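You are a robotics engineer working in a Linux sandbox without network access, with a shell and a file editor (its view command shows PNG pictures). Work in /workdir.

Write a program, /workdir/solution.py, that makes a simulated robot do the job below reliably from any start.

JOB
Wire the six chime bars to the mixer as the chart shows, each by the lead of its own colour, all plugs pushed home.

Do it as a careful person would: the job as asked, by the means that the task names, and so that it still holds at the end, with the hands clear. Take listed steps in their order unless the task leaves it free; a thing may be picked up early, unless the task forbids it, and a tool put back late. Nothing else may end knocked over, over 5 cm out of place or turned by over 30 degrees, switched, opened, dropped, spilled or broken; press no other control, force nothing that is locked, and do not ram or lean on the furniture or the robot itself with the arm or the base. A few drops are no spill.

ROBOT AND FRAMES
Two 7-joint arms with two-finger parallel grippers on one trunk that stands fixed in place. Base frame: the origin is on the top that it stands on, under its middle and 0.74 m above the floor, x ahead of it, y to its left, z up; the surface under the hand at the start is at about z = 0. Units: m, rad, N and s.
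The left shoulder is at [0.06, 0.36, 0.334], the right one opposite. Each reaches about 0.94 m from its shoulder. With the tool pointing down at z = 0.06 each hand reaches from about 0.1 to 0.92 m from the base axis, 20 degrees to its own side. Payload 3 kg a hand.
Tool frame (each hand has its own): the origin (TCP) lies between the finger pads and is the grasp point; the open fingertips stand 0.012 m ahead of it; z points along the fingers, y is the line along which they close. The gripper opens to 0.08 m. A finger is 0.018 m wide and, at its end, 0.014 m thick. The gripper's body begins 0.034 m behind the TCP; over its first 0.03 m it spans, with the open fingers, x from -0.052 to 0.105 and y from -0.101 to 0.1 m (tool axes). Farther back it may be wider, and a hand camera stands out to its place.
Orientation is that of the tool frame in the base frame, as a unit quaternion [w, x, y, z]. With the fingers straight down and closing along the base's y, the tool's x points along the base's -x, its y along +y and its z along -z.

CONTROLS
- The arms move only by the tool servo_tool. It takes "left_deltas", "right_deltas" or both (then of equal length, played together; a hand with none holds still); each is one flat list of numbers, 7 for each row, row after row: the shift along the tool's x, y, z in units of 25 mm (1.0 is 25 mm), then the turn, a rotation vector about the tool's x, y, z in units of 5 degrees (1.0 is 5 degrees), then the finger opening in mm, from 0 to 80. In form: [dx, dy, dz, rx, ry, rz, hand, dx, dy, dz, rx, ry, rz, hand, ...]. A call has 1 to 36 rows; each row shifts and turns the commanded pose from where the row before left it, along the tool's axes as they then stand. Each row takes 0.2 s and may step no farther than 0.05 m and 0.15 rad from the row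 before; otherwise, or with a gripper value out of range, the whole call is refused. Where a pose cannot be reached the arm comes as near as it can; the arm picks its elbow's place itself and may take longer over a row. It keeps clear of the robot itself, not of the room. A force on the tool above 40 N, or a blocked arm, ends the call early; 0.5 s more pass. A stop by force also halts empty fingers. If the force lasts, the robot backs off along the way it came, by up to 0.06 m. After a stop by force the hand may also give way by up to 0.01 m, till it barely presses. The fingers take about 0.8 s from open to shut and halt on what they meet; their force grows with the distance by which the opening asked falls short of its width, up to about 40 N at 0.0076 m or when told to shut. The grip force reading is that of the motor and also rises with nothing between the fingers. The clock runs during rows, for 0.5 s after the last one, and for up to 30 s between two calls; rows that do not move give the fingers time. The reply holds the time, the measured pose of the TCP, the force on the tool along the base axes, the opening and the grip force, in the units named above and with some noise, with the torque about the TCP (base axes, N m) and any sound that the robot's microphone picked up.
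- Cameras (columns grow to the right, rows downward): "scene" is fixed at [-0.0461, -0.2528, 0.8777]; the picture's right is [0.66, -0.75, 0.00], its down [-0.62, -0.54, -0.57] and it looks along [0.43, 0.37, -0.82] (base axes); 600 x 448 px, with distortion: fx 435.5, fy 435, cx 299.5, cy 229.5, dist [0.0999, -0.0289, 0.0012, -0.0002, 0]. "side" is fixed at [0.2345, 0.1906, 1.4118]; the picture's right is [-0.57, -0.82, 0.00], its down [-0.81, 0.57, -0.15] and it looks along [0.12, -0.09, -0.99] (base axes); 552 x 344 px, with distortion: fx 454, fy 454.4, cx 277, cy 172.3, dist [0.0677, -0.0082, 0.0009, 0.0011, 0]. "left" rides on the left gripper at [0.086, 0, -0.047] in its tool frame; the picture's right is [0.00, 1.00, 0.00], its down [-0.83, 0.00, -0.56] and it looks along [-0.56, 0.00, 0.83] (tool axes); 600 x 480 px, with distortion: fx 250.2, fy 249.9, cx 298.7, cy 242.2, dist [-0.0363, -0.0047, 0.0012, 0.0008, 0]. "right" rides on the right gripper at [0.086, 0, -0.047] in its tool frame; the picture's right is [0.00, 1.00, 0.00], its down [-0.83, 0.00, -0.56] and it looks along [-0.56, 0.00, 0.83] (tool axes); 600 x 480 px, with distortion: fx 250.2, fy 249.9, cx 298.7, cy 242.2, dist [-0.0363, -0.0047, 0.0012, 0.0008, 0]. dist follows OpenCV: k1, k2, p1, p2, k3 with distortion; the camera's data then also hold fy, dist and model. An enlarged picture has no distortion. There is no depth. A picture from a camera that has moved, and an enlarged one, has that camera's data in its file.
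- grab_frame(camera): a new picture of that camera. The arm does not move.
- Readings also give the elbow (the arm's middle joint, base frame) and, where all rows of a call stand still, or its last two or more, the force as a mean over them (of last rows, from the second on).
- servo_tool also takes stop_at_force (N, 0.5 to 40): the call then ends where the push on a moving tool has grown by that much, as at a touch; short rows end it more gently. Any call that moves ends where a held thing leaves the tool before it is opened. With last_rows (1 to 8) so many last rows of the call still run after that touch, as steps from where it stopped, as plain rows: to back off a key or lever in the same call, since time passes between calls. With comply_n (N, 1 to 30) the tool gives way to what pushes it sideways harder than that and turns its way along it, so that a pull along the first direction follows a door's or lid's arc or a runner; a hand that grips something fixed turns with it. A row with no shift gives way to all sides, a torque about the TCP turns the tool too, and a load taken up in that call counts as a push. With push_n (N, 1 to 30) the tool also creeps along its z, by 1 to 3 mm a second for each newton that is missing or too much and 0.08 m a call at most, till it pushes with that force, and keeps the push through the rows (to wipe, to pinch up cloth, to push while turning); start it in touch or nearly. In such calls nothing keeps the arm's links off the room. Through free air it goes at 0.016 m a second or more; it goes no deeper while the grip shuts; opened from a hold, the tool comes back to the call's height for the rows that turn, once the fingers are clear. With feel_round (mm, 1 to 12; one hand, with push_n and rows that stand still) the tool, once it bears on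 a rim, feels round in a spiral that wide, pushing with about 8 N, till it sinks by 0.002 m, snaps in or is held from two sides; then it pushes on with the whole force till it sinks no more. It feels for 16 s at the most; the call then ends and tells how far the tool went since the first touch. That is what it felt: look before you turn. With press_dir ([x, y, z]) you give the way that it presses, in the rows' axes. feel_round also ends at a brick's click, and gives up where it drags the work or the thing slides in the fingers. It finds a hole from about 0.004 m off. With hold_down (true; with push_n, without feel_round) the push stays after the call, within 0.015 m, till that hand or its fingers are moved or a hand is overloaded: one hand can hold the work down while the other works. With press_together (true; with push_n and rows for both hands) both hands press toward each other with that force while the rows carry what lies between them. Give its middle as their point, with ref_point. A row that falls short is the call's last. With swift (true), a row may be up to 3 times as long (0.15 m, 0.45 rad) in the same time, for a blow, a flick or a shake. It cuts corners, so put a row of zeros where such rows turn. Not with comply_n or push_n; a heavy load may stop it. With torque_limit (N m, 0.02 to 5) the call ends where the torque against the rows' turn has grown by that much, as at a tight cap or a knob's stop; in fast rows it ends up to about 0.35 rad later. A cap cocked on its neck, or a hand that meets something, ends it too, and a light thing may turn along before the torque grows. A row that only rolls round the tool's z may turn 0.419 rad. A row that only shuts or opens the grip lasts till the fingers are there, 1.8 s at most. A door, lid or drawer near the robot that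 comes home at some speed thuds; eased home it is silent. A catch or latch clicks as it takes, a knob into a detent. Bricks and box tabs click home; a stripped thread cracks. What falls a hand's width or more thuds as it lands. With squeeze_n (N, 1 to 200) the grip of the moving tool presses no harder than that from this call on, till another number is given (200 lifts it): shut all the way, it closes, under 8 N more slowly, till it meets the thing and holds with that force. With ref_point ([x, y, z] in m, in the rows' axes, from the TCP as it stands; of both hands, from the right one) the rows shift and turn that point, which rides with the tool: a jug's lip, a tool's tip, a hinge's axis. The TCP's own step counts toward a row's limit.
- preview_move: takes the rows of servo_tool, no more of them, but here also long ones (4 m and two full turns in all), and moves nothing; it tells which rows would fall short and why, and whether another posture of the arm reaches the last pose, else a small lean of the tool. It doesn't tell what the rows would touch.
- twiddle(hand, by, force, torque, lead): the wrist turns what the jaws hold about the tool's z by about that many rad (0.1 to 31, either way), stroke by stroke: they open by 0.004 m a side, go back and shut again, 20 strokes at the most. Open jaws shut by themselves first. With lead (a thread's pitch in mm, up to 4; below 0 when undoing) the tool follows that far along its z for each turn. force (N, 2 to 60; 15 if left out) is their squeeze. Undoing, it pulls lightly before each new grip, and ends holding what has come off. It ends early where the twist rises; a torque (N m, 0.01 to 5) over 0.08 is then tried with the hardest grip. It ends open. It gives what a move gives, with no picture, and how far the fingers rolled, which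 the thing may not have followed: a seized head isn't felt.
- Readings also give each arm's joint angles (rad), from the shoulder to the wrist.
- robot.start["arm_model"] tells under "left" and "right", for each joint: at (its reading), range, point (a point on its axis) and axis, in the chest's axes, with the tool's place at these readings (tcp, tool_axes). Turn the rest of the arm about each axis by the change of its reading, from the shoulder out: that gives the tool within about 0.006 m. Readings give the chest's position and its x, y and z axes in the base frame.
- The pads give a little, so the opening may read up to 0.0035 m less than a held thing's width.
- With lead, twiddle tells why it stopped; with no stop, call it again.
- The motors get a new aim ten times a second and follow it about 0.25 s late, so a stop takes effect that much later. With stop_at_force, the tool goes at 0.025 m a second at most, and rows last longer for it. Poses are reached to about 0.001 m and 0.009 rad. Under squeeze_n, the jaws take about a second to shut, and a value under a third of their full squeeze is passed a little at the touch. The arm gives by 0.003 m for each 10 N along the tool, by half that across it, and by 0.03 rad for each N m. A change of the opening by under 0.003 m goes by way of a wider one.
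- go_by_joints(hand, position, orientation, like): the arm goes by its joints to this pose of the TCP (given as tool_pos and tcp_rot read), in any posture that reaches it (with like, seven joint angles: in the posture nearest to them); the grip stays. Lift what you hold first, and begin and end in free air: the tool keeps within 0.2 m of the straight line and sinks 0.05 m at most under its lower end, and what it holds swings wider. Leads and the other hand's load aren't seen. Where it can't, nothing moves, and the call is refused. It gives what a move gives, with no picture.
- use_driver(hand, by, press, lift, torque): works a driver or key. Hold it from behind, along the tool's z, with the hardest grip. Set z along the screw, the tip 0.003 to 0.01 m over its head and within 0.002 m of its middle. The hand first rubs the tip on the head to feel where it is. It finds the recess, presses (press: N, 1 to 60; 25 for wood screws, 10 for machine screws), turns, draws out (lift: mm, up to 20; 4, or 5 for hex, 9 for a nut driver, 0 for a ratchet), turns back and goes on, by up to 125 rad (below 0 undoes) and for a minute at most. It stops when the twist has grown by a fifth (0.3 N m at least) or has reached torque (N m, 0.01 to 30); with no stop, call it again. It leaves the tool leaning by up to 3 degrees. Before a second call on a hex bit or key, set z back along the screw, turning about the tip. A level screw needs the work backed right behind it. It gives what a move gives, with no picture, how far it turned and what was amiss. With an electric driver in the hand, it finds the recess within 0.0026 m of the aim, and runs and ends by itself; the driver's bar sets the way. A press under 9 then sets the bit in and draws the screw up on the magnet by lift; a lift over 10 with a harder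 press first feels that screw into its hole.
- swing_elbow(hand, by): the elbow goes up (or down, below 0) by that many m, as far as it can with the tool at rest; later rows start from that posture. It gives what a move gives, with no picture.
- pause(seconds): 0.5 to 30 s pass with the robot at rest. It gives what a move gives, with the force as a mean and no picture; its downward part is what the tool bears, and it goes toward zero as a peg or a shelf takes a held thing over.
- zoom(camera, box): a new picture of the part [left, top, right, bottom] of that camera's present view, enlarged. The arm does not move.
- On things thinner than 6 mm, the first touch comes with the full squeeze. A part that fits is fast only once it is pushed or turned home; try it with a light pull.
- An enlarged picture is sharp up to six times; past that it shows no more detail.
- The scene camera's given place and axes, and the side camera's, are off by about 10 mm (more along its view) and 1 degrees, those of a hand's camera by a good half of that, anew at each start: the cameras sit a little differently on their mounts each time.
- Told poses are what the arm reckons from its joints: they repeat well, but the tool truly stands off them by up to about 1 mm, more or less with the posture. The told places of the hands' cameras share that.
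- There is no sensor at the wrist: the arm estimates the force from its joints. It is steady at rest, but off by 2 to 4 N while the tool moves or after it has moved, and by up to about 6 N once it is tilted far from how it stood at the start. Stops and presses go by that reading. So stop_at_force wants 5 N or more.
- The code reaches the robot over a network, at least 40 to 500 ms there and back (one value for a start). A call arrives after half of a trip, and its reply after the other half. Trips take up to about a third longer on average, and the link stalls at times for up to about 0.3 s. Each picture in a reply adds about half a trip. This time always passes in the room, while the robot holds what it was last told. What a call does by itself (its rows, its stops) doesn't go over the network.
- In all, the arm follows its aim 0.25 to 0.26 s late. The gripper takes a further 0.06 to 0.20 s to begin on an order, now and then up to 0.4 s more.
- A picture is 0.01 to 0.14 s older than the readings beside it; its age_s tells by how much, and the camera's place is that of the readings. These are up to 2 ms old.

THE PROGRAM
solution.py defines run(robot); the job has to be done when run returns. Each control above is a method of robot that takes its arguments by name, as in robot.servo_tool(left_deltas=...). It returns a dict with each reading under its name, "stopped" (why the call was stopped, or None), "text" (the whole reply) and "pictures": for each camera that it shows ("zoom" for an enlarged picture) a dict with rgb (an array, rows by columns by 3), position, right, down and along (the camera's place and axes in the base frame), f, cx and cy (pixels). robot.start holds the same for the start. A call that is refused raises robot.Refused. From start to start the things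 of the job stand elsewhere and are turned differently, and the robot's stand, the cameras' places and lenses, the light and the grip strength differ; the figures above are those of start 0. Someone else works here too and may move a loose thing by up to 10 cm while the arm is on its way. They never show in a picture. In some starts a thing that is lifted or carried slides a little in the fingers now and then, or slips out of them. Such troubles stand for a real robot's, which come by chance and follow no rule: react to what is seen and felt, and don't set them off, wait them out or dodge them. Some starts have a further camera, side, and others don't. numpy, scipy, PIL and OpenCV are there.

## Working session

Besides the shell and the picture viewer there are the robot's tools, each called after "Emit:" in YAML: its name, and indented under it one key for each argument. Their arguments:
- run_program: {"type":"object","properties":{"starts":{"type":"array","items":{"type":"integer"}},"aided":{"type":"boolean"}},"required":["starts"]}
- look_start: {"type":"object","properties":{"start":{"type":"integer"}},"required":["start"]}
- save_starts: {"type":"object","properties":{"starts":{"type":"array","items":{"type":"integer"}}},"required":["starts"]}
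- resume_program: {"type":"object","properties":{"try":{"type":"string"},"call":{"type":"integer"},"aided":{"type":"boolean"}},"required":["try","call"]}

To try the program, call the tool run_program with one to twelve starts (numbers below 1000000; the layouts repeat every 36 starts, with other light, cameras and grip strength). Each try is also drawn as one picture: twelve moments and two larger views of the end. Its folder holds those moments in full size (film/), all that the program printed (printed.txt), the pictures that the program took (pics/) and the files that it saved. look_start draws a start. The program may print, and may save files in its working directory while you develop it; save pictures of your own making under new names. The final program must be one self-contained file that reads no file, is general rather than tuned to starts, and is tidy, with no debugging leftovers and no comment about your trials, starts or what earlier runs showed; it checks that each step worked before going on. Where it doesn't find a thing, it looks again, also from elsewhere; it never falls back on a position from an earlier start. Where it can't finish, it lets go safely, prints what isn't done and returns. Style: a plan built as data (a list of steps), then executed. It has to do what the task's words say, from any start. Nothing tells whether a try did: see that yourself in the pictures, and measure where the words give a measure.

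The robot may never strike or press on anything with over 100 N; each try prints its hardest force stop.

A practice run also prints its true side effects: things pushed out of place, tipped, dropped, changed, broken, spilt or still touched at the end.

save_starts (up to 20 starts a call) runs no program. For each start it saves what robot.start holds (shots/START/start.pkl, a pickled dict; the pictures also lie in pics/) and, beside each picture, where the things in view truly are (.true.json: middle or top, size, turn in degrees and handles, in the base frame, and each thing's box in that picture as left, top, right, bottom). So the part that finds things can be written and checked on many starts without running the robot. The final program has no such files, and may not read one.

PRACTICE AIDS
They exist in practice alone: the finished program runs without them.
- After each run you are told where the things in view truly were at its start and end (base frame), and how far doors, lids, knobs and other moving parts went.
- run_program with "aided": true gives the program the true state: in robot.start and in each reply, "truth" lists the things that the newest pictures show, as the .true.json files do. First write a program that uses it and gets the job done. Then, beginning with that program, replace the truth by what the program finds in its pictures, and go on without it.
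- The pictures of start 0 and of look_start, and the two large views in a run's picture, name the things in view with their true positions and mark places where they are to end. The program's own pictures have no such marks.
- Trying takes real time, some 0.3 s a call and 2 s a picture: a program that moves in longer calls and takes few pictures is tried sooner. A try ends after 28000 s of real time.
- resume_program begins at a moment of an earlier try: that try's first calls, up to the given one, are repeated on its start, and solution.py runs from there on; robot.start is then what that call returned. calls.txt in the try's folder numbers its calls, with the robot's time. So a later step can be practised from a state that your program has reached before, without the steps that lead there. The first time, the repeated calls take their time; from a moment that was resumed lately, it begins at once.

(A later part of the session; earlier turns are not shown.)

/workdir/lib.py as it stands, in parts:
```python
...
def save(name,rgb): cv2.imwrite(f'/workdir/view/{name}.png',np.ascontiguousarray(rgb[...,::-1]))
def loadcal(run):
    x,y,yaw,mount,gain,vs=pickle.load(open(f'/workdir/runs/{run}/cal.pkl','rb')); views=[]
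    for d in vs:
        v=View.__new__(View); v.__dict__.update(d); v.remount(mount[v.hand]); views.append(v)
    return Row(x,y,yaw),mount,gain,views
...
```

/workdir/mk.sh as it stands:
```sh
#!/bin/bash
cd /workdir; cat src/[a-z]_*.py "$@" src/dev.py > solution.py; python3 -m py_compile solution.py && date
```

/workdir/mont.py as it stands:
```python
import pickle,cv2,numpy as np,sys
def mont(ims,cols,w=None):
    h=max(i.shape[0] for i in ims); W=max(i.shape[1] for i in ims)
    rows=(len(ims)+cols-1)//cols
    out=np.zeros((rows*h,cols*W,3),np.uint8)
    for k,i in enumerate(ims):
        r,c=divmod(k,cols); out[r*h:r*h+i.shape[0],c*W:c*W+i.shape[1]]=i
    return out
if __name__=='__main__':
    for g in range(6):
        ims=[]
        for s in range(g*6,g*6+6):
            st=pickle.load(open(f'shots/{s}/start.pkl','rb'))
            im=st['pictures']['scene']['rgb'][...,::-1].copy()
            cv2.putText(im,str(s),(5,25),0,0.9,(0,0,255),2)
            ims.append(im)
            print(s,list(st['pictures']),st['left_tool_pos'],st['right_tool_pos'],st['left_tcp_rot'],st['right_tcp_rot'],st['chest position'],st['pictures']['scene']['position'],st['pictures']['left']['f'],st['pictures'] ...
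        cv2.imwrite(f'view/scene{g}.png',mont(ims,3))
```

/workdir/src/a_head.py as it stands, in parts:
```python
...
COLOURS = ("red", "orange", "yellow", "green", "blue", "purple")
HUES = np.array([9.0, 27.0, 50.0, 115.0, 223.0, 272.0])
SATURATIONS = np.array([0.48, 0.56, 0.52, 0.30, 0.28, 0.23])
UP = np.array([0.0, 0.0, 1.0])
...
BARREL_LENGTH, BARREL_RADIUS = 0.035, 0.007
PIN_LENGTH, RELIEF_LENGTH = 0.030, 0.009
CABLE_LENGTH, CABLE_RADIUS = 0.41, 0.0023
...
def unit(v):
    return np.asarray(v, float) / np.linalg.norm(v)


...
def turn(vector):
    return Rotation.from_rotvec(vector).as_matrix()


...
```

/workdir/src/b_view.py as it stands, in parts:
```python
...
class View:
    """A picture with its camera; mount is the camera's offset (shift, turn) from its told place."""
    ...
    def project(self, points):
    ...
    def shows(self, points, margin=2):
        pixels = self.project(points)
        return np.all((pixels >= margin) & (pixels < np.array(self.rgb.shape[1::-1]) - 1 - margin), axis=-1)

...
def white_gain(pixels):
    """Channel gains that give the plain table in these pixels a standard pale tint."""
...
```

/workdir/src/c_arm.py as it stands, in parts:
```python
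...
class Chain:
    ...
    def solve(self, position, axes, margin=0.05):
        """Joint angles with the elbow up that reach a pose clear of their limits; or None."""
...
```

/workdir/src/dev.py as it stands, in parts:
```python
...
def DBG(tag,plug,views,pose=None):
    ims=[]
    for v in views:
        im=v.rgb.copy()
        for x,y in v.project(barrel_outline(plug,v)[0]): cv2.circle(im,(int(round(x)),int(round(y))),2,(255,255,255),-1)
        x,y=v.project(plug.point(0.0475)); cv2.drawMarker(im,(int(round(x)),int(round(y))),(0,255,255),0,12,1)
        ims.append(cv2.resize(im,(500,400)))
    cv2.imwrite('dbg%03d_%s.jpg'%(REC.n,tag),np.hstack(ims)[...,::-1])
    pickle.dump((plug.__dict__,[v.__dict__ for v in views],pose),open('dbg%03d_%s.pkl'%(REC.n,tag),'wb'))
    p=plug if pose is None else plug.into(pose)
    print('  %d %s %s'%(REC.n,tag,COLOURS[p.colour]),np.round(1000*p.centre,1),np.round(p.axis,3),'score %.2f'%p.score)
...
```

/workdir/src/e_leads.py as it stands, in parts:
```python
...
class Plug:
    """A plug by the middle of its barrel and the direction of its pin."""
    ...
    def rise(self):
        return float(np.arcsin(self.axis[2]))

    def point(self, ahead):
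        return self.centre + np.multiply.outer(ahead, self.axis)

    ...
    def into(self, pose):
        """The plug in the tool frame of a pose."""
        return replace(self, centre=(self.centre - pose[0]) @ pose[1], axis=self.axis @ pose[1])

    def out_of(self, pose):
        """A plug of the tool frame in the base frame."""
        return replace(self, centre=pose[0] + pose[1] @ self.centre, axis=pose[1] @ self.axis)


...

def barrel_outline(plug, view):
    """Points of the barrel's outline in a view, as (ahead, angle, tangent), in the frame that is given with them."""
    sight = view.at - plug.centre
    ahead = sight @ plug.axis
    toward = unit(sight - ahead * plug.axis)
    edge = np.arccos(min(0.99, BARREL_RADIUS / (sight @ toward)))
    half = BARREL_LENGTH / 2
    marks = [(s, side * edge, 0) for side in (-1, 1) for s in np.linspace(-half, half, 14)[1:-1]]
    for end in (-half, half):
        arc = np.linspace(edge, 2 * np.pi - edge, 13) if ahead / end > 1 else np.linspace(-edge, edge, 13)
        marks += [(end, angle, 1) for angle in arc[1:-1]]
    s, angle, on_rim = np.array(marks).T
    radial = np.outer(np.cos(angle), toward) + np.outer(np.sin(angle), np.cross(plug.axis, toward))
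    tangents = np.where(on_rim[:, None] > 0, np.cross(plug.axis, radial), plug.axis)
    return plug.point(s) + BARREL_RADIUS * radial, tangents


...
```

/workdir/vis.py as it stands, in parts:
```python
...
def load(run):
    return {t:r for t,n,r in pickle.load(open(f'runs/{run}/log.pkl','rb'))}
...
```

Emit:
run_program:
  starts: [0,9,11,18]

```text
start 0: the program ran to its end; ended at 186 s after 114 calls; force stops 0; side effects: none; picture: runs/010_start0/film.png
truly, at the start (base frame, m): red pickup lead middle [0.438, 0.226, 0.003]; red jack plug middle [0.434, 0.464, 0.007], turned 178.0 degrees; red jack plug middle [0.441, -0.012, 0.007], turned 176.0 degrees; orange pickup lead middle [0.296, 0.224, 0.003]; orange jack plug middle [0.295, 0.462, 0.007], turned 166.0 degrees; orange jack plug middle [0.297, -0.014, 0.007], turned 5.0 degrees; yellow pickup lead middle [0.39, 0.191, 0.003]; yellow jack plug middle [0.388, 0.428, 0.007], turned -179.0 degrees; yellow jack plug middle [0.396, -0.046, 0.007], turned -6.0 degrees; green pickup lead middle [0.369, 0.029, 0.004]; green jack plug middle [0.304, -0.198, 0.007], turned 167.0 degrees; green jack plug middle [0.42, 0.257, 0.007], turned -2.0 degrees; blue pickup lead middle [0.375, 0.056, 0.004]; blue jack plug middle [0.377, -0.181, 0.007], turned -180.0 degrees; blue jack plug middle [0.365, 0.292, 0.007], turned -2.0 degrees; purple pickup lead middle [0.212, 0.049, 0.003]
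truly, at the end (base frame, m): red pickup lead middle [0.438, 0.226, 0.003]; red jack plug middle [0.434, 0.464, 0.007], turned 178.0 degrees; red jack plug middle [0.441, -0.012, 0.007], turned 176.0 degrees; orange pickup lead middle [0.314, 0.222, 0.01]; orange jack plug middle [0.294, 0.451, 0.007], turned -3.0 degrees; orange jack plug middle [0.453, 0.083, 0.036], turned -91.0 degrees; yellow pickup lead middle [0.39, 0.191, 0.003]; yellow jack plug middle [0.386, 0.428, 0.007], turned 180.0 degrees; yellow jack plug middle [0.395, -0.046, 0.007], turned -5.0 degrees; green pickup lead middle [0.369, 0.029, 0.004]; green jack plug middle [0.306, -0.198, 0.007], turned -9.0 degrees; green jack plug middle [0.42, 0.257, 0.007], turned -2.0 degrees; blue pickup lead middle [0.375, 0.056, 0.004]; blue jack plug middle [0.378, -0.181, 0.007], turned 180.0 degrees; blue jack plug middle [0.365, 0.292, 0.007], turned -2.0 degrees; purple pickup lead middle [0.321, -0.08, 0.015]
{'red': 1, 'orange': 3, 'yellow': 0, 'green': 5, 'blue': 2, 'purple': 4}
mixer first False
['orange', 'purple']
orange bar [array([-0.165,  0.354,  0.007]), array([-0.162, -0.104,  0.007])]
  left
SETBACK the left hand can't reach [0.3  0.45 0.19]
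orange input [array([-0.165,  0.354,  0.007]), array([-0.162, -0.104,  0.007])]
  left
  48 close orange [297.6  -5.3   7. ] [-0.002 -1.     0.   ] score 0.64
  grip [ 0.2976 -0.0003  0.014 ] 0.024 0.0
  54 held orange [-5.8  0.1  8.4] [-1.    -0.011  0.028] score 0.78
  56 held orange [-5.8  0.1  8.4] [-1.    -0.011  0.028] score 0.87
  mouth [ 0.  -0.1 -0.1]
  # 58 85.9 servo_tool the left tool went since the first touch: [0.0129, 0.0, 0.0009] | heard: snap | stopped in row 1 (left hand): it sank and bears again, or is held from two sides; the commanded pose is now the measured one
  gap -0.0026 [34.9 -0.  -0.7]
  61 seated orange [442.   82.9  35. ] [ 1.    -0.002  0.   ] score 0.59
  seated [0. 0. 0.] 0.59
purple bar [array([-0.288, -0.279,  0.007]), array([-0.208,  0.174,  0.007])]
  left
  71 close purple [ 172.1 -177.6    7. ] [-0.175 -0.985  0.   ] score 0.63
  grip [ 0.173  -0.1727  0.014 ] 0.024 0.0
  77 held purple [-46.9   3.2  25.6] [-0.993  0.119  0.023] score 0.41
  79 held purple [-55.3   4.1  30.8] [-0.994  0.107 -0.029] score 0.35
  mouth [-0.  -0.1 -0. ]
  # 81 132.7 servo_tool the left tool went since the first touch: [0.0009, 0.0085, -0.0005]
  gap -0.0312 [63.1  8.  -1.7]
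  84 seated purple [ 441.6 -219.6   35. ] [ 1.    -0.002  0.   ] score 0.02
  seated [0. 0. 0.] 0.02
purple input [array([-0.05 , -0.344,  0.007]), array([-0.222,  0.04 ,  0.007])]
  right
  95 close purple [236.6 142.4   7. ] [0.002 1.    0.   ] score 0.62
  grip [0.2366 0.1374 0.014 ] 0.024 0.0
  101 held purple [-8.3  0.8 10.4] [-1.     0.004  0.005] score 0.74
  103 held purple [-9.4  0.5 11.6] [-1.    -0.006 -0.03 ] score 0.80
  mouth [-0.   0.1 -0. ]
  # 105 173.3 servo_tool the right tool went since the first touch: [0.0194, 0.0002, -0.0011] | stopped in row 1 (right hand): it sank and bears again, or is held from two sides; the commanded pose is now the measured one
  gap 0.0013 [30.8  0.3 -3. ]
  108 seated purple [442.   47.9  35. ] [ 1.    -0.002  0.   ] score 0.61
  seated [0. 0. 0.] 0.61
real time 179, in calls 170

start 9: the program ran to its end; ended at 324 s after 191 calls; force stops 0; side effects: none; picture: runs/010_start9/film.png
truly, at the start (base frame, m): red pickup lead middle [0.318, 0.03, 0.003]; red jack plug middle [0.32, 0.268, 0.007], turned 177.0 degrees; red jack plug middle [0.316, -0.208, 0.007], turned 174.0 degrees; orange pickup lead middle [0.163, -0.038, 0.003]; orange jack plug middle [0.138, 0.198, 0.007], turned 172.0 degrees; orange jack plug middle [0.188, -0.275, 0.007], turned 11.0 degrees; yellow pickup lead middle [0.424, -0.005, 0.003]; yellow jack plug middle [0.43, 0.233, 0.007], turned 176.0 degrees; yellow jack plug middle [0.418, -0.243, 0.007], turned 172.0 degrees; green pickup lead middle [0.282, -0.012, 0.003]; green jack plug middle [0.282, -0.25, 0.007], turned 11.0 degrees; green jack plug middle [0.282, 0.226, 0.007], turned 5.0 degrees; blue pickup lead middle [0.367, -0.087, 0.003]; blue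 jack plug middle [0.379, -0.325, 0.007], turned 16.0 degrees; blue jack plug middle [0.355, 0.15, 0.007], turned 175.0 degrees; purple pickup lead middle [0.244, -0.024, 0.003]
truly, at the end (base frame, m): red pickup lead middle [0.342, 0.191, 0.017]; red jack plug middle [0.453, 0.32, 0.036], turned 93.0 degrees; red jack plug middle [0.453, 0.053, 0.036], turned -85.0 degrees; orange pickup lead middle [0.163, -0.038, 0.003]; orange jack plug middle [0.138, 0.198, 0.007], turned 172.0 degrees; orange jack plug middle [0.188, -0.275, 0.007], turned 11.0 degrees; yellow pickup lead middle [0.424, -0.007, 0.003]; yellow jack plug middle [0.43, 0.231, 0.007], turned 178.0 degrees; yellow jack plug middle [0.419, -0.245, 0.007], turned -1.0 degrees; green pickup lead middle [0.304, -0.145, 0.01]; green jack plug middle [0.427, -0.209, 0.018], turned -114.0 degrees; green jack plug middle [0.441, -0.087, 0.036], turned -80.0 degrees; blue pickup lead middle [0.367, -0.087, 0.003]; blue jack plug middle [0.38, -0.325, 0.007], turned 3.0 degrees; blue jack plug middle [0.355, 0.15, 0.007], turned -178.0 degrees; purple pickup lead middle [0.32, -0.18, 0.015]
.6] [-0.999 -0.003 -0.054] score 0.67
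  mouth [ 0.  -0.3 -0. ]
  # 124 207.3 servo_tool the left tool went since the first touch: [0.008, -0.0001, -0.0012] | stopped in row 1 (left hand): it sank and bears again, or is held from two sides; the commanded pose is now the measured one
  gap 0.0059 [26.2  0.2 -2.5]
  127 seated green [441.7 -88.1  35. ] [1. 0. 0.] score 0.46
  seated [0. 0. 0.] 0.46
SETBACK the plug didn't go in
purple bar [array([-0.22 ,  0.205,  0.007]), array([-0.211, -0.254,  0.007])]
  left
  # refused go_by_joints it found no way there; nothing moved
  138 close purple [ 247.2 -253.9    7. ] [ 0.006 -1.     0.   ] score 0.59
  grip [ 0.2471 -0.2489  0.014 ] 0.024 0.0
  144 held purple [-3.1 -1.6 10.2] [-0.994 -0.098 -0.044] score 0.48
  146 held purple [ 8.2 -0.6  9.9] [-0.976 -0.018  0.217] score 0.54
  mouth [ 0.  -0.2  0. ]
  # 147 243.0 servo_tool stopped in row 7 (left hand): the force on the tool changed by as much as was asked; the commanded pose now lies on the row's line, as far along as the tool got
  # 148 260.3 servo_tool the left tool went since the first touch: [0.0001, 0.0009, -0.0005]
  gap 0.0378 [-5.7 -0.3 -3.4]
  151 seated purple [ 441.7 -320.6   35. ] [1. 0. 0.] score 0.07
  seated [0. 0. 0.] 0.07
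SETBACK the plug didn't go in
purple input [array([-0.225,  0.037,  0.007]), array([-0.034, -0.338,  0.007])]
  right
  163 close purple [233.4  37.4   7. ] [0.008 1.    0.   ] score 0.65
  grip [0.2334 0.0324 0.014 ] 0.024 0.0
  169 held purple [-8.6  0.3 10.9] [-1.     0.008 -0.008] score 0.72
  171 held purple [-11.6   0.1  12.6] [-0.998 -0.003 -0.06 ] score 0.67
  mouth [0.  0.2 0.1]
  # 173 301.4 servo_tool the right tool went since the first touch: [0.0155, 0.0004, -0.0023] | stopped in row 1 (right hand): it sank and bears again, or is held from two sides; the commanded pose is now the measured one
  gap 0.0047 [27.4  0.3 -3.3]
  176 seated purple [441.7 -53.1  35. ] [1. 0. 0.] score 0.43
  seated [0. 0. 0.] 0.43
SETBACK the plug didn't go in
orange bar [array([-0.272, -0.268,  0.007]), array([-0.319,  0.189,  0.007])]
  right
  # refused go_by_joints it found no way there; nothing moved
  # 183 315.0 servo_tool right hand out of reach, approached as far as the arm can: row 15 (row 15: the arm would meet the other arm; short by 0.014 m and 0.07 rad)
SETBACK the right hand didn't get to [0.14 0.19 0.19]
orange input [array([-0.272, -0.267,  0.007]), array([-0.32 ,  0.189,  0.007])]
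no hand
real time 326, in calls 312

start 11: the program ran to its end; ended at 285 s after 165 calls; force stops 0; side effects: none; picture: runs/010_start11/film.png
truly, at the start (base frame, m): red pickup lead middle [0.316, -0.002, 0.003]; red jack plug middle [0.319, 0.236, 0.007], turned 177.0 degrees; red jack plug middle [0.314, -0.24, 0.007], turned 174.0 degrees; orange pickup lead middle [0.188, 0.013, 0.003]; orange jack plug middle [0.176, 0.251, 0.007], turned 169.0 degrees; orange jack plug middle [0.201, -0.224, 0.007], turned 8.0 degrees; yellow pickup lead middle [0.397, -0.056, 0.003]; yellow jack plug middle [0.393, 0.182, 0.007], turned 178.0 degrees; yellow jack plug middle [0.402, -0.294, 0.007], turned 174.0 degrees; green pickup lead middle [0.282, -0.012, 0.003]; green jack plug middle [0.282, -0.25, 0.007], turned 11.0 degrees; green jack plug middle [0.282, 0.226, 0.007], turned 5.0 degrees; blue pickup lead middle [0.431, 0.044, 0.003]; blue jack plug middle [0.447, -0.193, 0.007], turned 17.0 degrees; blue jack plug middle [0.417, 0.282, 0.007], turned 175.0 degrees; purple pickup lead middle [0.234, -0.008, 0.003]
truly, at the end (base frame, m): red pickup lead middle [0.343, 0.177, 0.019]; red jack plug middle [0.453, 0.32, 0.036], turned -90.0 degrees; red jack plug middle [0.453, 0.053, 0.036], turned 80.0 degrees; orange pickup lead middle [0.247, 0.059, 0.011]; orange jack plug middle [0.176, 0.257, 0.007], turned -9.0 degrees; orange jack plug middle [0.444, -0.018, 0.036], turned 85.0 degrees; yellow pickup lead middle [0.397, -0.056, 0.003]; yellow jack plug middle [0.393, 0.182, 0.007], turned 178.0 degrees; yellow jack plug middle [0.402, -0.294, 0.007], turned 174.0 degrees; green pickup lead middle [0.312, -0.035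, 0.01]; green jack plug middle [0.453, -0.18, 0.036], turned 78.0 degrees; green jack plug middle [0.278, 0.194, 0.007], turned -3.0 degrees; blue pickup lead middle [0.431, 0.044, 0.003]; blue jack plug middle [0.447, -0.193, 0.007], turned 17.0 degrees; blue jack plug middle [0.417, 0.282, 0.007], turned 175.0 degrees; purple pickup lead middle [0.266, -0.104, 0.005]

SETBACK the left hand can't reach [0.28 0.22 0.19]
green bar [array([-0.178, -0.241,  0.007]), array([-0.179,  0.218,  0.007])]
  left
  96 close green [ 281.6 -241.     7. ] [-0.002 -1.     0.   ] score 0.63
  grip [ 0.2816 -0.236   0.014 ] 0.024 0.0
  102 held green [-5.   0.7  8.2] [-1.     0.016  0.025] score 0.57
  104 held green [-6.4  0.4  9.8] [-1.    -0.006 -0.001] score 0.63
  mouth [ 0.  -0.2  0.2]
  # 106 174.5 servo_tool the left tool went since the first touch: [0.0124, 0.0, 0.0003] | heard: snap | stopped in row 1 (left hand): it sank and bears again, or is held from two sides; the commanded pose is now the measured one
  gap -0.0040 [36.2  0.2 -1.6]
  109 seated green [ 441.5 -179.8   35. ] [ 1.    -0.002  0.   ] score 0.26
  seated [0. 0. 0.] 0.26
purple input [array([-0.223, -0.24 ,  0.007]), array([-0.228,  0.22 ,  0.007])]
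  right
  120 close purple [230.1 220.7   7. ] [0.002 1.    0.   ] score 0.58
  grip [0.2301 0.2157 0.014 ] 0.024 0.0
  126 held purple [-34.8  -0.4  20.6] [-0.992 -0.008  0.128] score 0.67
  128 held purple [-56.9  -0.3  33.7] [-0.998  0.024 -0.059] score 0.46
  mouth None
  # 130 229.4 servo_tool the right tool went since the first touch: [0.0249, -0.0007, 0.0056]
  gap -0.0483 [80.4 -0.5  5.4]
  133 seated purple [441.7 -52.3  35. ] [ 1.    -0.002  0.   ] score 0.02
  seated [0. 0. 0.] 0.02
purple bar [array([-0.224, -0.289,  0.007])]
no hand
orange input [array([-0.261, -0.215,  0.007]), array([-0.283,  0.242,  0.007])]
  left
  # refused go_by_joints it found no way there; nothing moved
  # 140 248.2 servo_tool left hand out of reach, approached as far as the arm can: row 30 (row 30: the arm would meet the other arm; short by 0.008 m and 0.017 rad)
  144 close orange [ 198.7 -214.6    7. ] [ 0.148 -0.989  0.   ] score 0.65
  grip [ 0.198  -0.2096  0.0172] 0.024 1.0
  150 held orange [-9.   0.8 15.8] [-1.    -0.002  0.001] score 0.80
  152 held orange [-10.    0.7  16.5] [-0.999 -0.005 -0.032] score 0.89
  mouth [-0.  -0.1  0.2]
  # 154 271.4 servo_tool the left tool went since the first touch: [0.0106, 0.0002, -0.0004] | stopped in row 1 (left hand): it sank and bears again, or is held from two sides; the commanded pose is now the measured one
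  gap 0.0035 [28.8  0.4 -2.6]
  157 seated orange [441.8 -17.3  35. ] [ 1.    -0.002  0.   ] score 0.54
  seated [0. 0. 0.] 0.54
SETBACK the plug didn't go in
orange bar [array([-0.283,  0.247,  0.007]), array([-0.015, -0.02 ,  0.007])]
no hand
real time 275, in calls 264

start 18: the program ran to its end; ended at 348 s after 189 calls; force stops 0; side effects: none; picture: runs/010_start18/film.png
truly, at the start (base frame, m): red pickup lead middle [0.316, 0.112, 0.003]; red jack plug middle [0.316, 0.35, 0.007], turned 177.0 degrees; red jack plug middle [0.317, -0.126, 0.007], turned 175.0 degrees; orange pickup lead middle [0.2, 0.046, 0.003]; orange jack plug middle [0.206, 0.284, 0.007], turned 164.0 degrees; orange jack plug middle [0.194, -0.192, 0.007], turned 3.0 degrees; yellow pickup lead middle [0.415, 0.001, 0.003]; yellow jack plug middle [0.429, 0.239, 0.007], turned -15.0 degrees; yellow jack plug middle [0.407, -0.237, 0.007], turned 178.0 degrees; green pickup lead middle [0.282, 0.088, 0.003]; green jack plug middle [0.282, -0.15, 0.007], turned 11.0 degrees; green jack plug middle [0.282, 0.326, 0.007], turned 5.0 degrees; blue pickup lead middle [0.433, 0.157, 0.003]; blue jack plug middle [0.449, -0.079, 0.007], turned 1.0 degrees; blue jack plug middle [0.416, 0.393, 0.007], turned 120.0 degrees; purple pickup lead middle [0.248, 0.051, 0.003]
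truly, at the end (base frame, m): red pickup lead middle [0.319, 0.163, 0.011]; red jack plug middle [0.334, 0.346, 0.007], turned -23.0 degrees; red jack plug middle [0.453, 0.152, 0.036], turned 93.0 degrees; orange pickup lead middle [0.253, 0.139, 0.012]; orange jack plug middle [0.21, 0.321, 0.007], turned -28.0 degrees; orange jack plug middle [0.453, 0.082, 0.036], turned -90.0 degrees; yellow pickup lead middle [0.415, 0.001, 0.003]; yellow jack plug middle [0.429, 0.239, 0.007], turned -20.0 degrees; yellow jack plug middle [0.407, -0.237, 0.007], turned 178.0 degrees; green pickup lead middle [0.331, 0.0, 0.017]; green jack plug middle [0.453, -0.08, 0.036], turned 90.0 degrees; green jack plug middle [0.441, 0.013, 0.036], turned 89.0 degrees; blue pickup lead middle [0.433, 0.157, 0.003]; blue jack plug middle [0.449, -0.079, 0.007], turned 2.0 degrees; blue jack plug middle [0.416, 0.393, 0.007], turned 17.0 degrees; purple pickup lead middle [0.3, -0.076, 0.006]
15 close green [ 281.2 -192.5    7. ] [ 0.145 -0.989  0.   ] score 0.53
  grip [ 0.2804 -0.1876  0.014 ] 0.019 0.84
  121 held green [-5.  -1.1  9.3] [-1.     0.004  0.021] score 0.57
  123 held green [-5.2 -1.2  8.7] [-1.   -0.    0.02] score 0.50
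  mouth [ 0.  -0.4  0. ]
  # 125 235.0 servo_tool the right tool went since the first touch: [0.0126, 0.0002, 0.0008] | heard: snap | stopped in row 1 (right hand): it sank and bears again, or is held from two sides; the commanded pose is now the measured one
  gap -0.0036 [35.9 -0.  -0.6]
  128 seated green [441.8 -80.6  35. ] [1. 0. 0.] score 0.30
  seated [0. 0. 0.] 0.3
purple input [array([-0.212,  0.181,  0.007]), array([-0.213, -0.279,  0.007])]
  right
  # refused go_by_joints it found no way there; nothing moved
  # 134 250.9 servo_tool right hand out of reach, approached as far as the arm can: row 12 (row 12: the arm would meet the other arm; short by 0.018 m and 0.105 rad)
SETBACK the right hand didn't get to [0.25 0.28 0.19]
purple bar [array([-0.212,  0.181,  0.007]), array([-0.213, -0.279,  0.007])]
  left
  145 close purple [ 246.9 -179.5    7. ] [ 0. -1.  0.] score 0.65
  grip [ 0.2469 -0.1745  0.014 ] 0.024 0.0
  151 held purple [-53.5   2.6  32.6] [-0.996 -0.076 -0.053] score 0.61
  153 held purple [-43.9   3.1  27.1] [-0.999  0.043  0.029] score 0.63
  mouth [ 0.   0.2 -0.3]
  # 155 293.5 servo_tool the left tool went since the first touch: [0.007, -0.0004, 0.0041] | stopped in row 1 (left hand): it sank and bears again, or is held from two sides; the commanded pose is now the measured one
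  gap -0.0200 [52.3 -1.7  3.6]
  158 seated purple [ 441.8 -220.6   35. ] [1. 0. 0.] score 0.04
  seated [0. 0. 0.] 0.04
orange input [array([-0.253,  0.175,  0.007]), array([-0.265, -0.284,  0.007])]
  left
  168 close orange [ 193.4 -183.8    7. ] [-0.005 -1.     0.   ] score 0.61
  grip [ 0.1935 -0.1788  0.014 ] 0.024 0.0
  174 held orange [-5.2 -0.4  8.3] [-1.    -0.009  0.016] score 0.78
  176 held orange [-4.5 -0.2  7.7] [-1.    -0.006  0.022] score 0.76
  mouth [-0.   0.2  0.1]
  # 178 333.6 servo_tool the left tool went since the first touch: [0.0182, 0.0001, 0.0009] | heard: snap | stopped in row 1 (left hand): it sank and bears again, or is held from two sides; the commanded pose is now the measured one
  gap -0.0026 [34.8 -0.  -0.1]
  181 seated orange [441.7  81.9  35. ] [1. 0. 0.] score 0.57
  seated [0. 0. 0.] 0.57
orange bar [array([-0.253,  0.213,  0.007])]
no hand
real time 333, in calls 320
```

```bash
cd /workdir && cat > dm.py <<'E'
import sys,glob,cv2,numpy as np,os
files=[]
for a in sys.argv[2:]: files+=sorted(glob.glob('/workdir/runs/'+a))
cols=int(sys.argv[1]); ims=[]
for f in files:
    im=cv2.imread(f); w=1800//cols; im=cv2.resize(im,(w,int(im.shape[0]*w/im.shape[1])),interpolation=cv2.INTER_AREA)
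    t=f.split('/runs/')[1].replace('_start','s'); cv2.putText(im,t,(4,16),0,0.5,(0,0,0),3); cv2.putText(im,t,(4,16),0,0.5,(255,255,255),1); ims.append(im)
h=max(i.shape[0] for i in ims); ims=[np.pad(i,((0,h-i.shape[0]),(0,0),(0,0))) for i in ims]
while len(ims)%cols: ims.append(0*ims[0])
cv2.imwrite('/workdir/view/a.png',np.vstack([np.hstack(ims[i:i+cols]) for i in range(0,len(ims),cols)])); print(len(files))
E
python3 dm.py 4 '010_start0/dbg*held.jpg' '010_start11/dbg1*held.jpg'
```

```text
12
```

View /workdir/view/a.png

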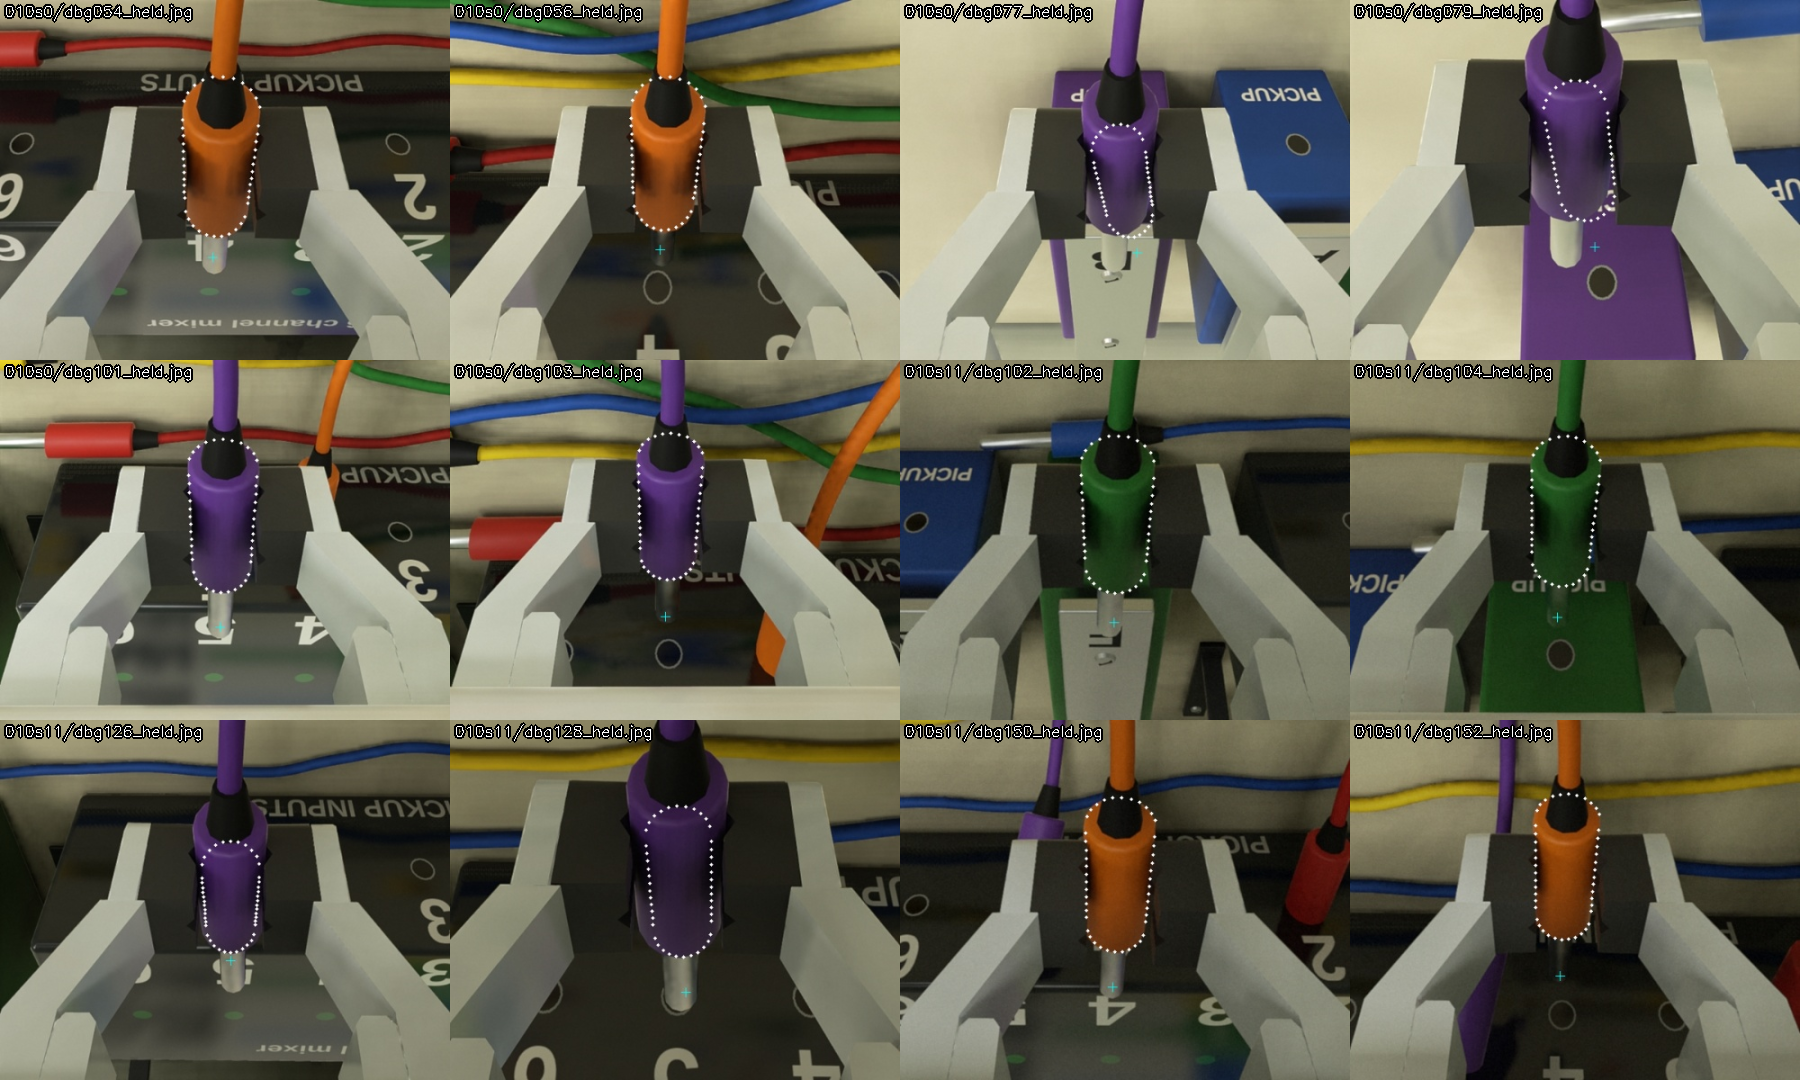

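```bash
cd /workdir && cat >> lib.py <<'E'
def loaddbg(path):
    p,vs,pose=pickle.load(open(path,'rb')); views=[]
    for d in vs:
        v=View.__new__(View); v.__dict__.update(d); views.append(v)
    return Plug(**p),views,pose
E
./py - <<'E'
from lib import *
ims=[]
for f in ('010_start0/dbg054_held','010_start11/dbg104_held','010_start0/dbg079_held'):
    p,vs,pose=loaddbg(f'runs/{f}.pkl'); v=vs[0]; print(v.rgb.shape,v.focal)
    nom=Plug(p.colour,np.array([-0.005,0,0.007]),np.array([-1.,0,0])).out_of(pose)
    im=v.rgb.copy(); 
    c=v.project(nom.point(-0.005)).astype(int); k=v.focal[0]/1000
    im=np.clip((im/255.)**0.6*255,0,255).astype(np.uint8)
    w,h=int(130*k),int(230*k)
    M=np.array([[1,0,-(c[0]-w)],[0,1,-(c[1]-h)]],float)*(280/w)
    im=cv2.warpAffine(im,M,(560,990),flags=cv2.INTER_CUBIC)
    for x,y in v.project(np.r_[barrel_outline(nom,v)[0],nom.point(np.array([0.0475,-0.0265]))]):
        q=M@[x,y,1]; cv2.circle(im,(int(q[0]),int(q[1])),2,(255,255,255),-1)
    ims.append(im)
save('a',np.hstack(ims))
E
```

```text
(479, 600, 3) [636.9 636.9]
(479, 600, 3) [643.8 643.8]
(479, 600, 3) [802.9 802.9]
```

View /workdir/view/a.png

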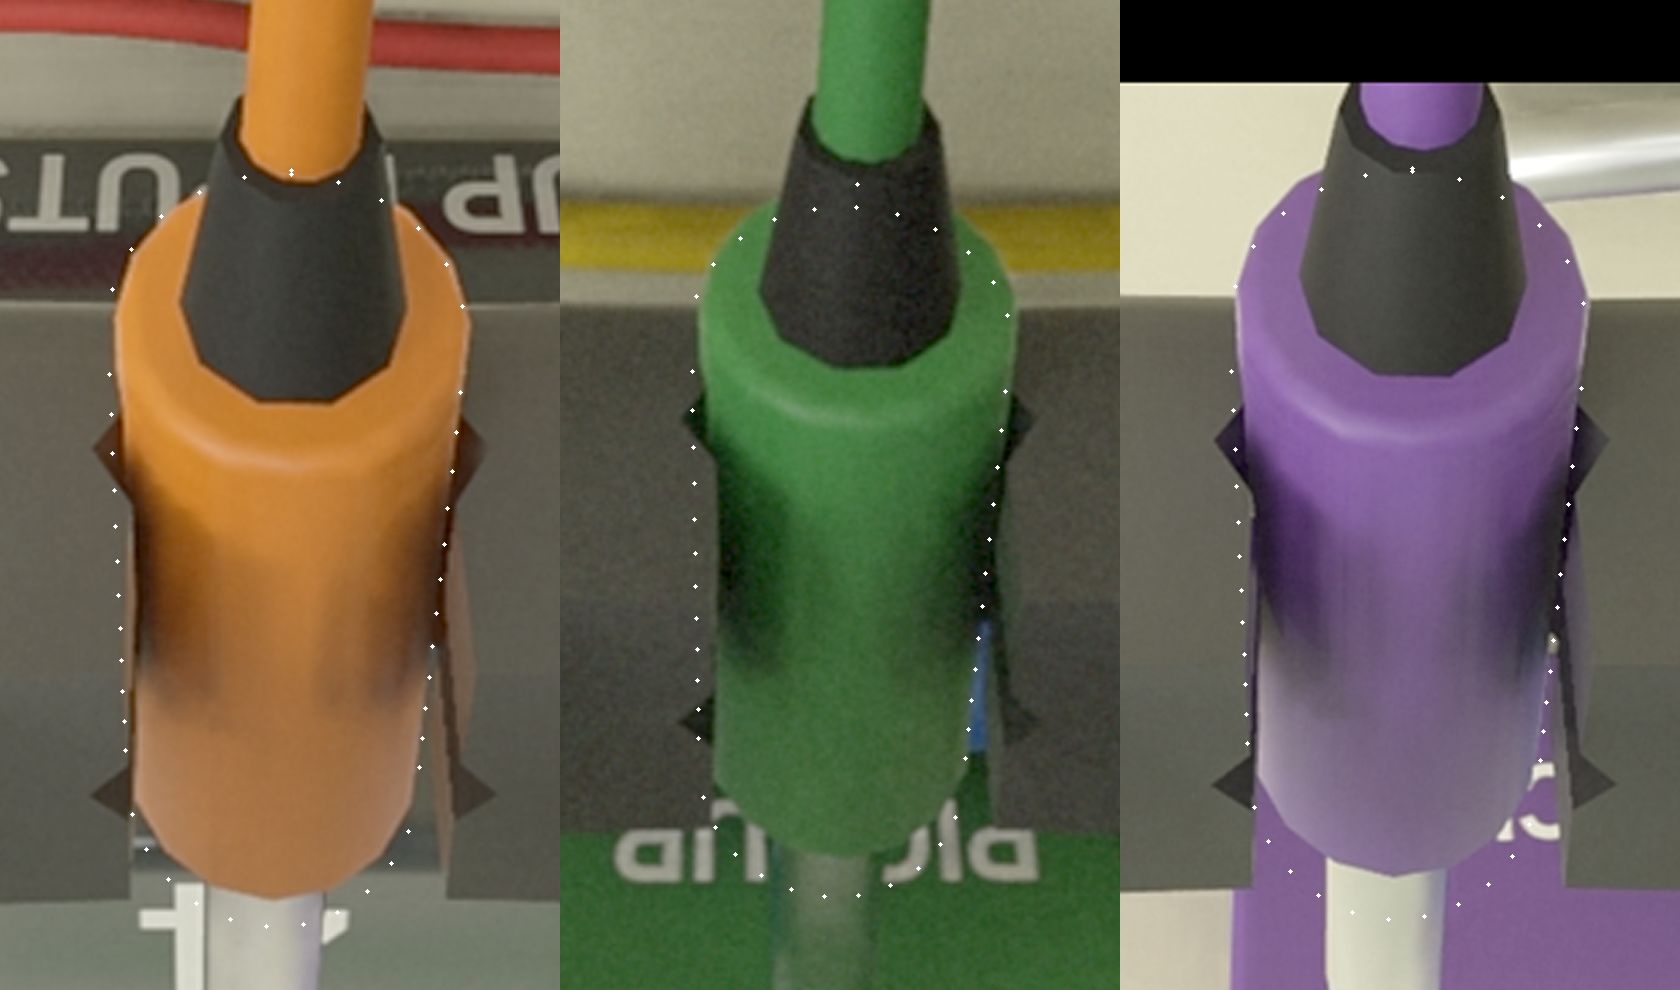

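```bash
cd /workdir && python3 - <<'E'
p='src/e_leads.py'; s=open(p).read()
i=s.index('def barrel_outline')
s=s[:i]+'''def paint_edges(plug, view, held):
    """Where a view shows the plug's paint end: points, their tangents, and the ways that lead off the paint.

    On a held plug the stretch in the fingers' shade is left out."""
    sight = view.at - plug.centre
    behind = -sight @ plug.axis
    toward = unit(sight + behind * plug.axis)
    half, radius = BARREL_LENGTH / 2 - 0.0005, BARREL_RADIUS - 0.0001
    edge = np.arccos(min(0.99, radius / (sight @ toward)))
    stations = np.array([-0.0155, -0.014, 0.0135, 0.0155]) if held else np.linspace(-half, half, 14)[1:-1]
    marks = [(s, radius, side * edge, 0, 1) for side in (-1, 1) for s in stations]
    for end in (-half, half):
        facing = -behind / end > 1
        arc = np.linspace(edge, 2 * np.pi - edge, 17) if facing else np.linspace(-edge, edge, 13)
        marks += [(end, radius, angle, np.sign(end), 1) for angle in arc[1:-1] if not facing or abs(np.sin(angle)) > 0.7]
    if behind > 0.04:
        marks += [(-BARREL_LENGTH / 2, RELIEF_RADIUS, angle, 1e-3, -1) for angle in np.linspace(-1.7, 1.7, 11)]
        marks += [(-BARREL_LENGTH / 2 - RELIEF_LENGTH, CABLE_RADIUS, angle, 1, 1) for angle in np.linspace(-1.0, 1.0, 7)]
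    s, r, angle, lengthwise, outward = np.array(marks).T[..., None]
    radial = np.cos(angle) * toward + np.sin(angle) * np.cross(plug.axis, toward)
    tangents = np.where(lengthwise != 0, np.cross(plug.axis, radial), plug.axis)
    return plug.point(s[:, 0]) + r * radial, tangents, outward * radial + lengthwise * plug.axis


def paint_image(rgb, gain, colour):
    """Four channels: the picture with its shades lifted, and how much of a lead colour each pixel holds."""
    image = rgb.astype(np.float32) * gain
    hsv = cv2.cvtColor(cv2.GaussianBlur(image, (0, 0), 1.0), cv2.COLOR_RGB2HSV)
    off = np.abs((hsv[..., 0] - HUES[colour] + 180) % 360 - 180)
    near = np.clip((17 if colour < 3 else 45) - off, 0, 6) / 6
    vivid = np.clip((hsv[..., 1] - SATURATIONS[colour]) / 0.25 + 0.6, 0, 1)
    return np.dstack([np.sqrt(image), near * vivid * np.clip(hsv[..., 1] * hsv[..., 2] / 0.04 - 1, 0, 1)]).astype(np.float32)


def match_edges(plug, view, image, reach, held):
    """The plug's edge points that the picture shows within reach, their pixels and normals, and how many were sought."""
    points, tangents, outward = paint_edges(plug, view, held)
    pixels = view.project(points)
    normals = (view.project(points + 1e-4 * tangents) - pixels) @ [[0, 1], [-1, 0]]
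    away = np.sign(np.sum(normals * (view.project(points + 1e-4 * outward) - pixels), 1))
    normals *= (away / (np.linalg.norm(normals, axis=1) + 1e-12))[:, None]
    scale = view.focal[0] / np.linalg.norm(plug.centre - view.at)
    offsets = np.arange(-reach - 0.0015, reach + 0.0015, 0.00005)
    probes = np.clip(pixels[:, None] + normals[:, None] * offsets[:, None] * scale, -9, 9999).astype(np.float32)
    profile = cv2.remap(image, probes[..., 0], probes[..., 1], cv2.INTER_LINEAR, borderMode=cv2.BORDER_REPLICATE)

    def step(values, n):
        return ndimage.correlate1d(values, np.r_[np.ones(n), 0, -np.ones(n)] / n, axis=1, mode="nearest")[:, 30:-30]

    offsets = offsets[30:-30]
    strength = np.clip(step(profile[..., 3], 26) / 0.4, 0, 1) * np.linalg.norm(step(profile[..., :3], 9), axis=2)
    best = (strength * (1 - 0.3 * (offsets / reach) ** 2)).argmax(1)
    found = (strength[np.arange(len(best)), best] > 0.06) & view.shows(points)
    edges = pixels + normals * (offsets[best] * scale)[:, None]
    return points[found], edges[found], normals[found] / scale, len(points)


def fit_plug(prior, views, gain, spread, slides=(0.0,), held=False):
    """The plug that best fits the paint's edges in the views; its score is the share of those edges that was found.

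    spread gives the likely errors of the prior: ahead, aside, up, in yaw and in rise.
    The search begins at each of the slides along the plug."""
    images = [paint_image(view.rgb, gain, prior.colour) for view in views]
    aside = unit(np.cross(UP, prior.axis))
    frame, spread = np.array([prior.axis, aside, np.cross(prior.axis, aside)]), np.array(spread)

    def posed(x):
        return prior.centre + x[:3] @ frame, turn(x[3] * frame[2] - x[4] * frame[1])

    def fit_from(x):
        for reach in (0.005, 0.003, 0.002, 0.0012):
            centre, spin = posed(x)
            plug = replace(prior, centre=centre, axis=spin @ prior.axis)
            edges = [match_edges(plug, view, image, reach, held) for view, image in zip(views, images)]

            def errors(x):
                new_centre, new_spin = posed(x)
                return np.concatenate([np.sum((view.project((points - centre) @ spin @ new_spin.T + new_centre) - pixels) * normals, 1)
                                       for view, (points, pixels, normals, _) in zip(views, edges)])

            for _ in range(5):
                error = errors(x)
                slope = np.array([(errors(x + 0.01 * nudge) - error) / 0.01 for nudge in np.diag(spread)])
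                weighted = slope / ((reach / 4) ** 2 + error ** 2)
                x = x - spread * np.linalg.solve(weighted @ slope.T + np.eye(5), weighted @ error + x / spread)
        centre, spin = posed(x)
        return Plug(prior.colour, centre, spin @ prior.axis, float(np.sum(np.abs(errors(x)) < 0.0005) / sum(e[3] for e in edges)))

    return max((fit_from(np.array([slide, 0, 0, 0, 0.0])) for slide in slides), key=lambda plug: plug.score)
'''
open(p,'w').write(s)
p='src/a_head.py'; s=open(p).read()
s=s.replace("PIN_LENGTH, RELIEF_LENGTH = 0.030, 0.009","PIN_LENGTH, RELIEF_LENGTH, RELIEF_RADIUS = 0.030, 0.009, 0.0044")
open(p,'w').write(s)
p='src/dev.py'; s=open(p).read()
s=s.replace("barrel_outline(plug,v)[0]","paint_edges(plug,v,pose is not None)[0]")
open(p,'w').write(s)
E
cat > /tmp/t.py <<'E'
from lib import *
import time
ims=[]
for f in sorted(glob.glob('runs/010_*/dbg*_held.pkl')):
    p,vs,pose=loaddbg(f); v=vs[0]
    run=os.path.dirname(f)
    g=white_gain(loaddbg(sorted(glob.glob(run+'/dbg*_close.pkl'))[0])[1][0].rgb)
    nom=Plug(p.colour,np.array([-0.005,0,0.007]),np.array([-1.,0,0])).out_of(pose)
    t=time.time(); q=fit_plug(nom,vs,g,[0.004,0.0006,0.002,0.02,0.08],(0,-0.007,0.007),True); t=time.time()-t
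    h=q.into(pose); print(f[9:-9],v.hand[0],COLOURS[p.colour][:3],np.round(1000*h.centre,1),np.round(h.axis[1:],3),'tip',np.round(1000*h.point(0.0475),1),'%.2f'%q.score)
    c=v.project(nom.point(-0.003)); k=v.focal[0]/1000; w,hh=110*k,230*k
    M=np.array([[1,0,-(c[0]-w)],[0,1,-(c[1]-hh)]],float)*(90/w)
    im=cv2.warpAffine(v.rgb,M,(180,400),flags=cv2.INTER_CUBIC)
    for x,y in v.project(np.r_[paint_edges(q,v,True)[0],[q.point(0.0475)]]):
        z=M@[x,y,1]; cv2.circle(im,(int(z[0]),int(z[1])),1,(255,255,255),-1)
    ims.append(im)
ims=ims[:30]
while len(ims)%10: ims.append(0*ims[0])
save('a',np.vstack([np.hstack(ims[i:i+10]) for i in range(0,len(ims),10)])); print(t)
E
./py /tmp/t.py
```

```text
start0/dbg054 l ora [-5.   0.2  7.8] [-0.006 -0.004] tip [-52.5  -0.1   7.6] 0.87
start0/dbg056 l ora [-5.4  0.2  7.9] [-0.005 -0.007] tip [-52.9  -0.    7.6] 0.84
start0/dbg077 l pur [-1.4  0.1  6.7] [-0.002 -0.   ] tip [-48.9   0.    6.7] 0.80
start0/dbg079 l pur [-4.3  0.3  8.2] [ 0.008 -0.009] tip [-51.8   0.7   7.8] 0.69
start0/dbg101 r pur [-4.9  0.7  7.9] [-0.    -0.002] tip [-52.4   0.7   7.8] 0.84
start0/dbg103 r pur [-3.8  0.4  7.4] [0.002 0.002] tip [-51.3   0.5   7.5] 0.87
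start11/dbg050 r red [-3.3  0.2  7.2] [-0.008 -0.007] tip [-50.8  -0.2   6.9] 0.91
start11/dbg052 r red [-4.5  0.2  7.8] [-0.008 -0.009] tip [-52.   -0.1   7.4] 0.82
start11/dbg074 l red [-2.1  0.6  5.7] [ 0.003 -0.088] tip [-49.4   0.7   1.6] 0.76
start11/dbg076 l red [-4.3  0.4  9.3] [-0.004 -0.013] tip [-51.8   0.2   8.7] 0.82
start11/dbg102 l gre [-3.   0.5  7. ] [ 0.003 -0.01 ] tip [-50.5   0.6   6.5] 0.89
start11/dbg104 l gre [-3.9  0.4  7.8] [-0.    -0.027] tip [-51.4   0.4   6.5] 0.71
start11/dbg126 r pur [-2.4  0.2  7.2] [ 0.002 -0.009] tip [-49.9   0.2   6.7] 0.98
start11/dbg128 r pur [-3.9  0.1  8.1] [ 0.001 -0.011] tip [-51.4   0.1   7.6] 0.84
start11/dbg150 l ora [-5.2  0.4 13.1] [-0.002 -0.004] tip [-52.7   0.3  12.9] 0.84
start11/dbg152 l ora [-5.   0.3 12.7] [ 0.002 -0.025] tip [-52.5   0.4  11.6] 0.87
start18/dbg049 l red [-2.6 -0.2  7. ] [ 0.007 -0.007] tip [-50.1   0.1   6.7] 0.98
start18/dbg051 l red [-4.6 -0.3  8.1] [-0.002 -0.008] tip [-52.1  -0.4   7.7] 0.84
start18/dbg072 l red [-1.3 -0.5  6. ] [0.016 0.007] tip [-48.8   0.2   6.4] 0.76
start18/dbg074 l red [-3.3  0.1  5.7] [ 0.019 -0.088] tip [-50.6   1.    1.5] 0.76
start18/dbg097 r gre [-3.2 -0.8 10.3] [ 0.003 -0.001] tip [-50.7  -0.7  10.2] 0.80
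start18/dbg099 r gre [-4.3 -1.3 11.2] [ 0.003 -0.007] tip [-51.8  -1.2  10.8] 0.84
start18/dbg121 r gre [-1.  -1.1  7.2] [-0.001  0.007] tip [-48.5  -1.2   7.5] 0.82
start18/dbg123 r gre [-3.3 -1.1  6.9] [ 0.003 -0.032] tip [-50.8  -0.9   5.4] 0.73
start18/dbg151 l pur [-0.1 -0.3  6.3] [0.007 0.007] tip [-47.6   0.    6.6] 0.76
start18/dbg153 l pur [-3.7  0.2  8.4] [ 0.006 -0.014] tip [-51.2   0.4   7.7] 0.76
start18/dbg174 l ora [-3.  -0.4  7.1] [-0.005 -0.006] tip [-50.5  -0.7   6.8] 0.89
start18/dbg176 l ora [-3.8 -0.1  7.6] [-0.003 -0.006] tip [-51.3  -0.2   7.3] 0.87
start9/dbg050 r red [-1.6 -0.1  6.9] [ 0.018 -0.009] tip [-49.1   0.7   6.4] 0.78
start9/dbg052 r red [-4.4 -0.1  6.7] [ 0.013 -0.083] tip [-51.7   0.5   2.7] 0.76
start9/dbg074 l red [-1.7 -0.8  9.9] [-0.007 -0.01 ] tip [-49.2  -1.2   9.4] 0.84
start9/dbg076 l red [-4.1 -0.7 11.5] [-0.005 -0.024] tip [-51.6  -0.9  10.3] 0.84
start9/dbg097 l gre [-0.6 -0.6  7.2] [-0.004  0.001] tip [-48.1  -0.8   7.3] 0.78
start9/dbg099 l gre [-2.9 -0.5  7.1] [-0.003 -0.048] tip [-50.3  -0.7   4.9] 0.80
start9/dbg120 l gre [-1.5 -1.  10.4] [0.005 0.003] tip [-49.   -0.8  10.6] 0.91
start9/dbg122 l gre [-3.4 -0.4 11.3] [ 0.003 -0.01 ] tip [-50.9  -0.3  10.9] 0.84
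start9/dbg144 l pur [-0.2 -0.5  7.1] [-0.007 -0.011] tip [-47.7  -0.8   6.6] 0.82
start9/dbg146 l pur [-3.6 -0.5  8.3] [-0.011 -0.018] tip [-51.1  -1.    7.5] 0.73
start9/dbg169 r pur [-4.2  0.1  8. ] [0.011 0.   ] tip [-51.7   0.7   8.1] 0.91
start9/dbg171 r pur [-5.2 -0.1  8.3] [ 0.009 -0.009] tip [-52.7   0.3   7.9] 0.84
0.04372715950012207
```

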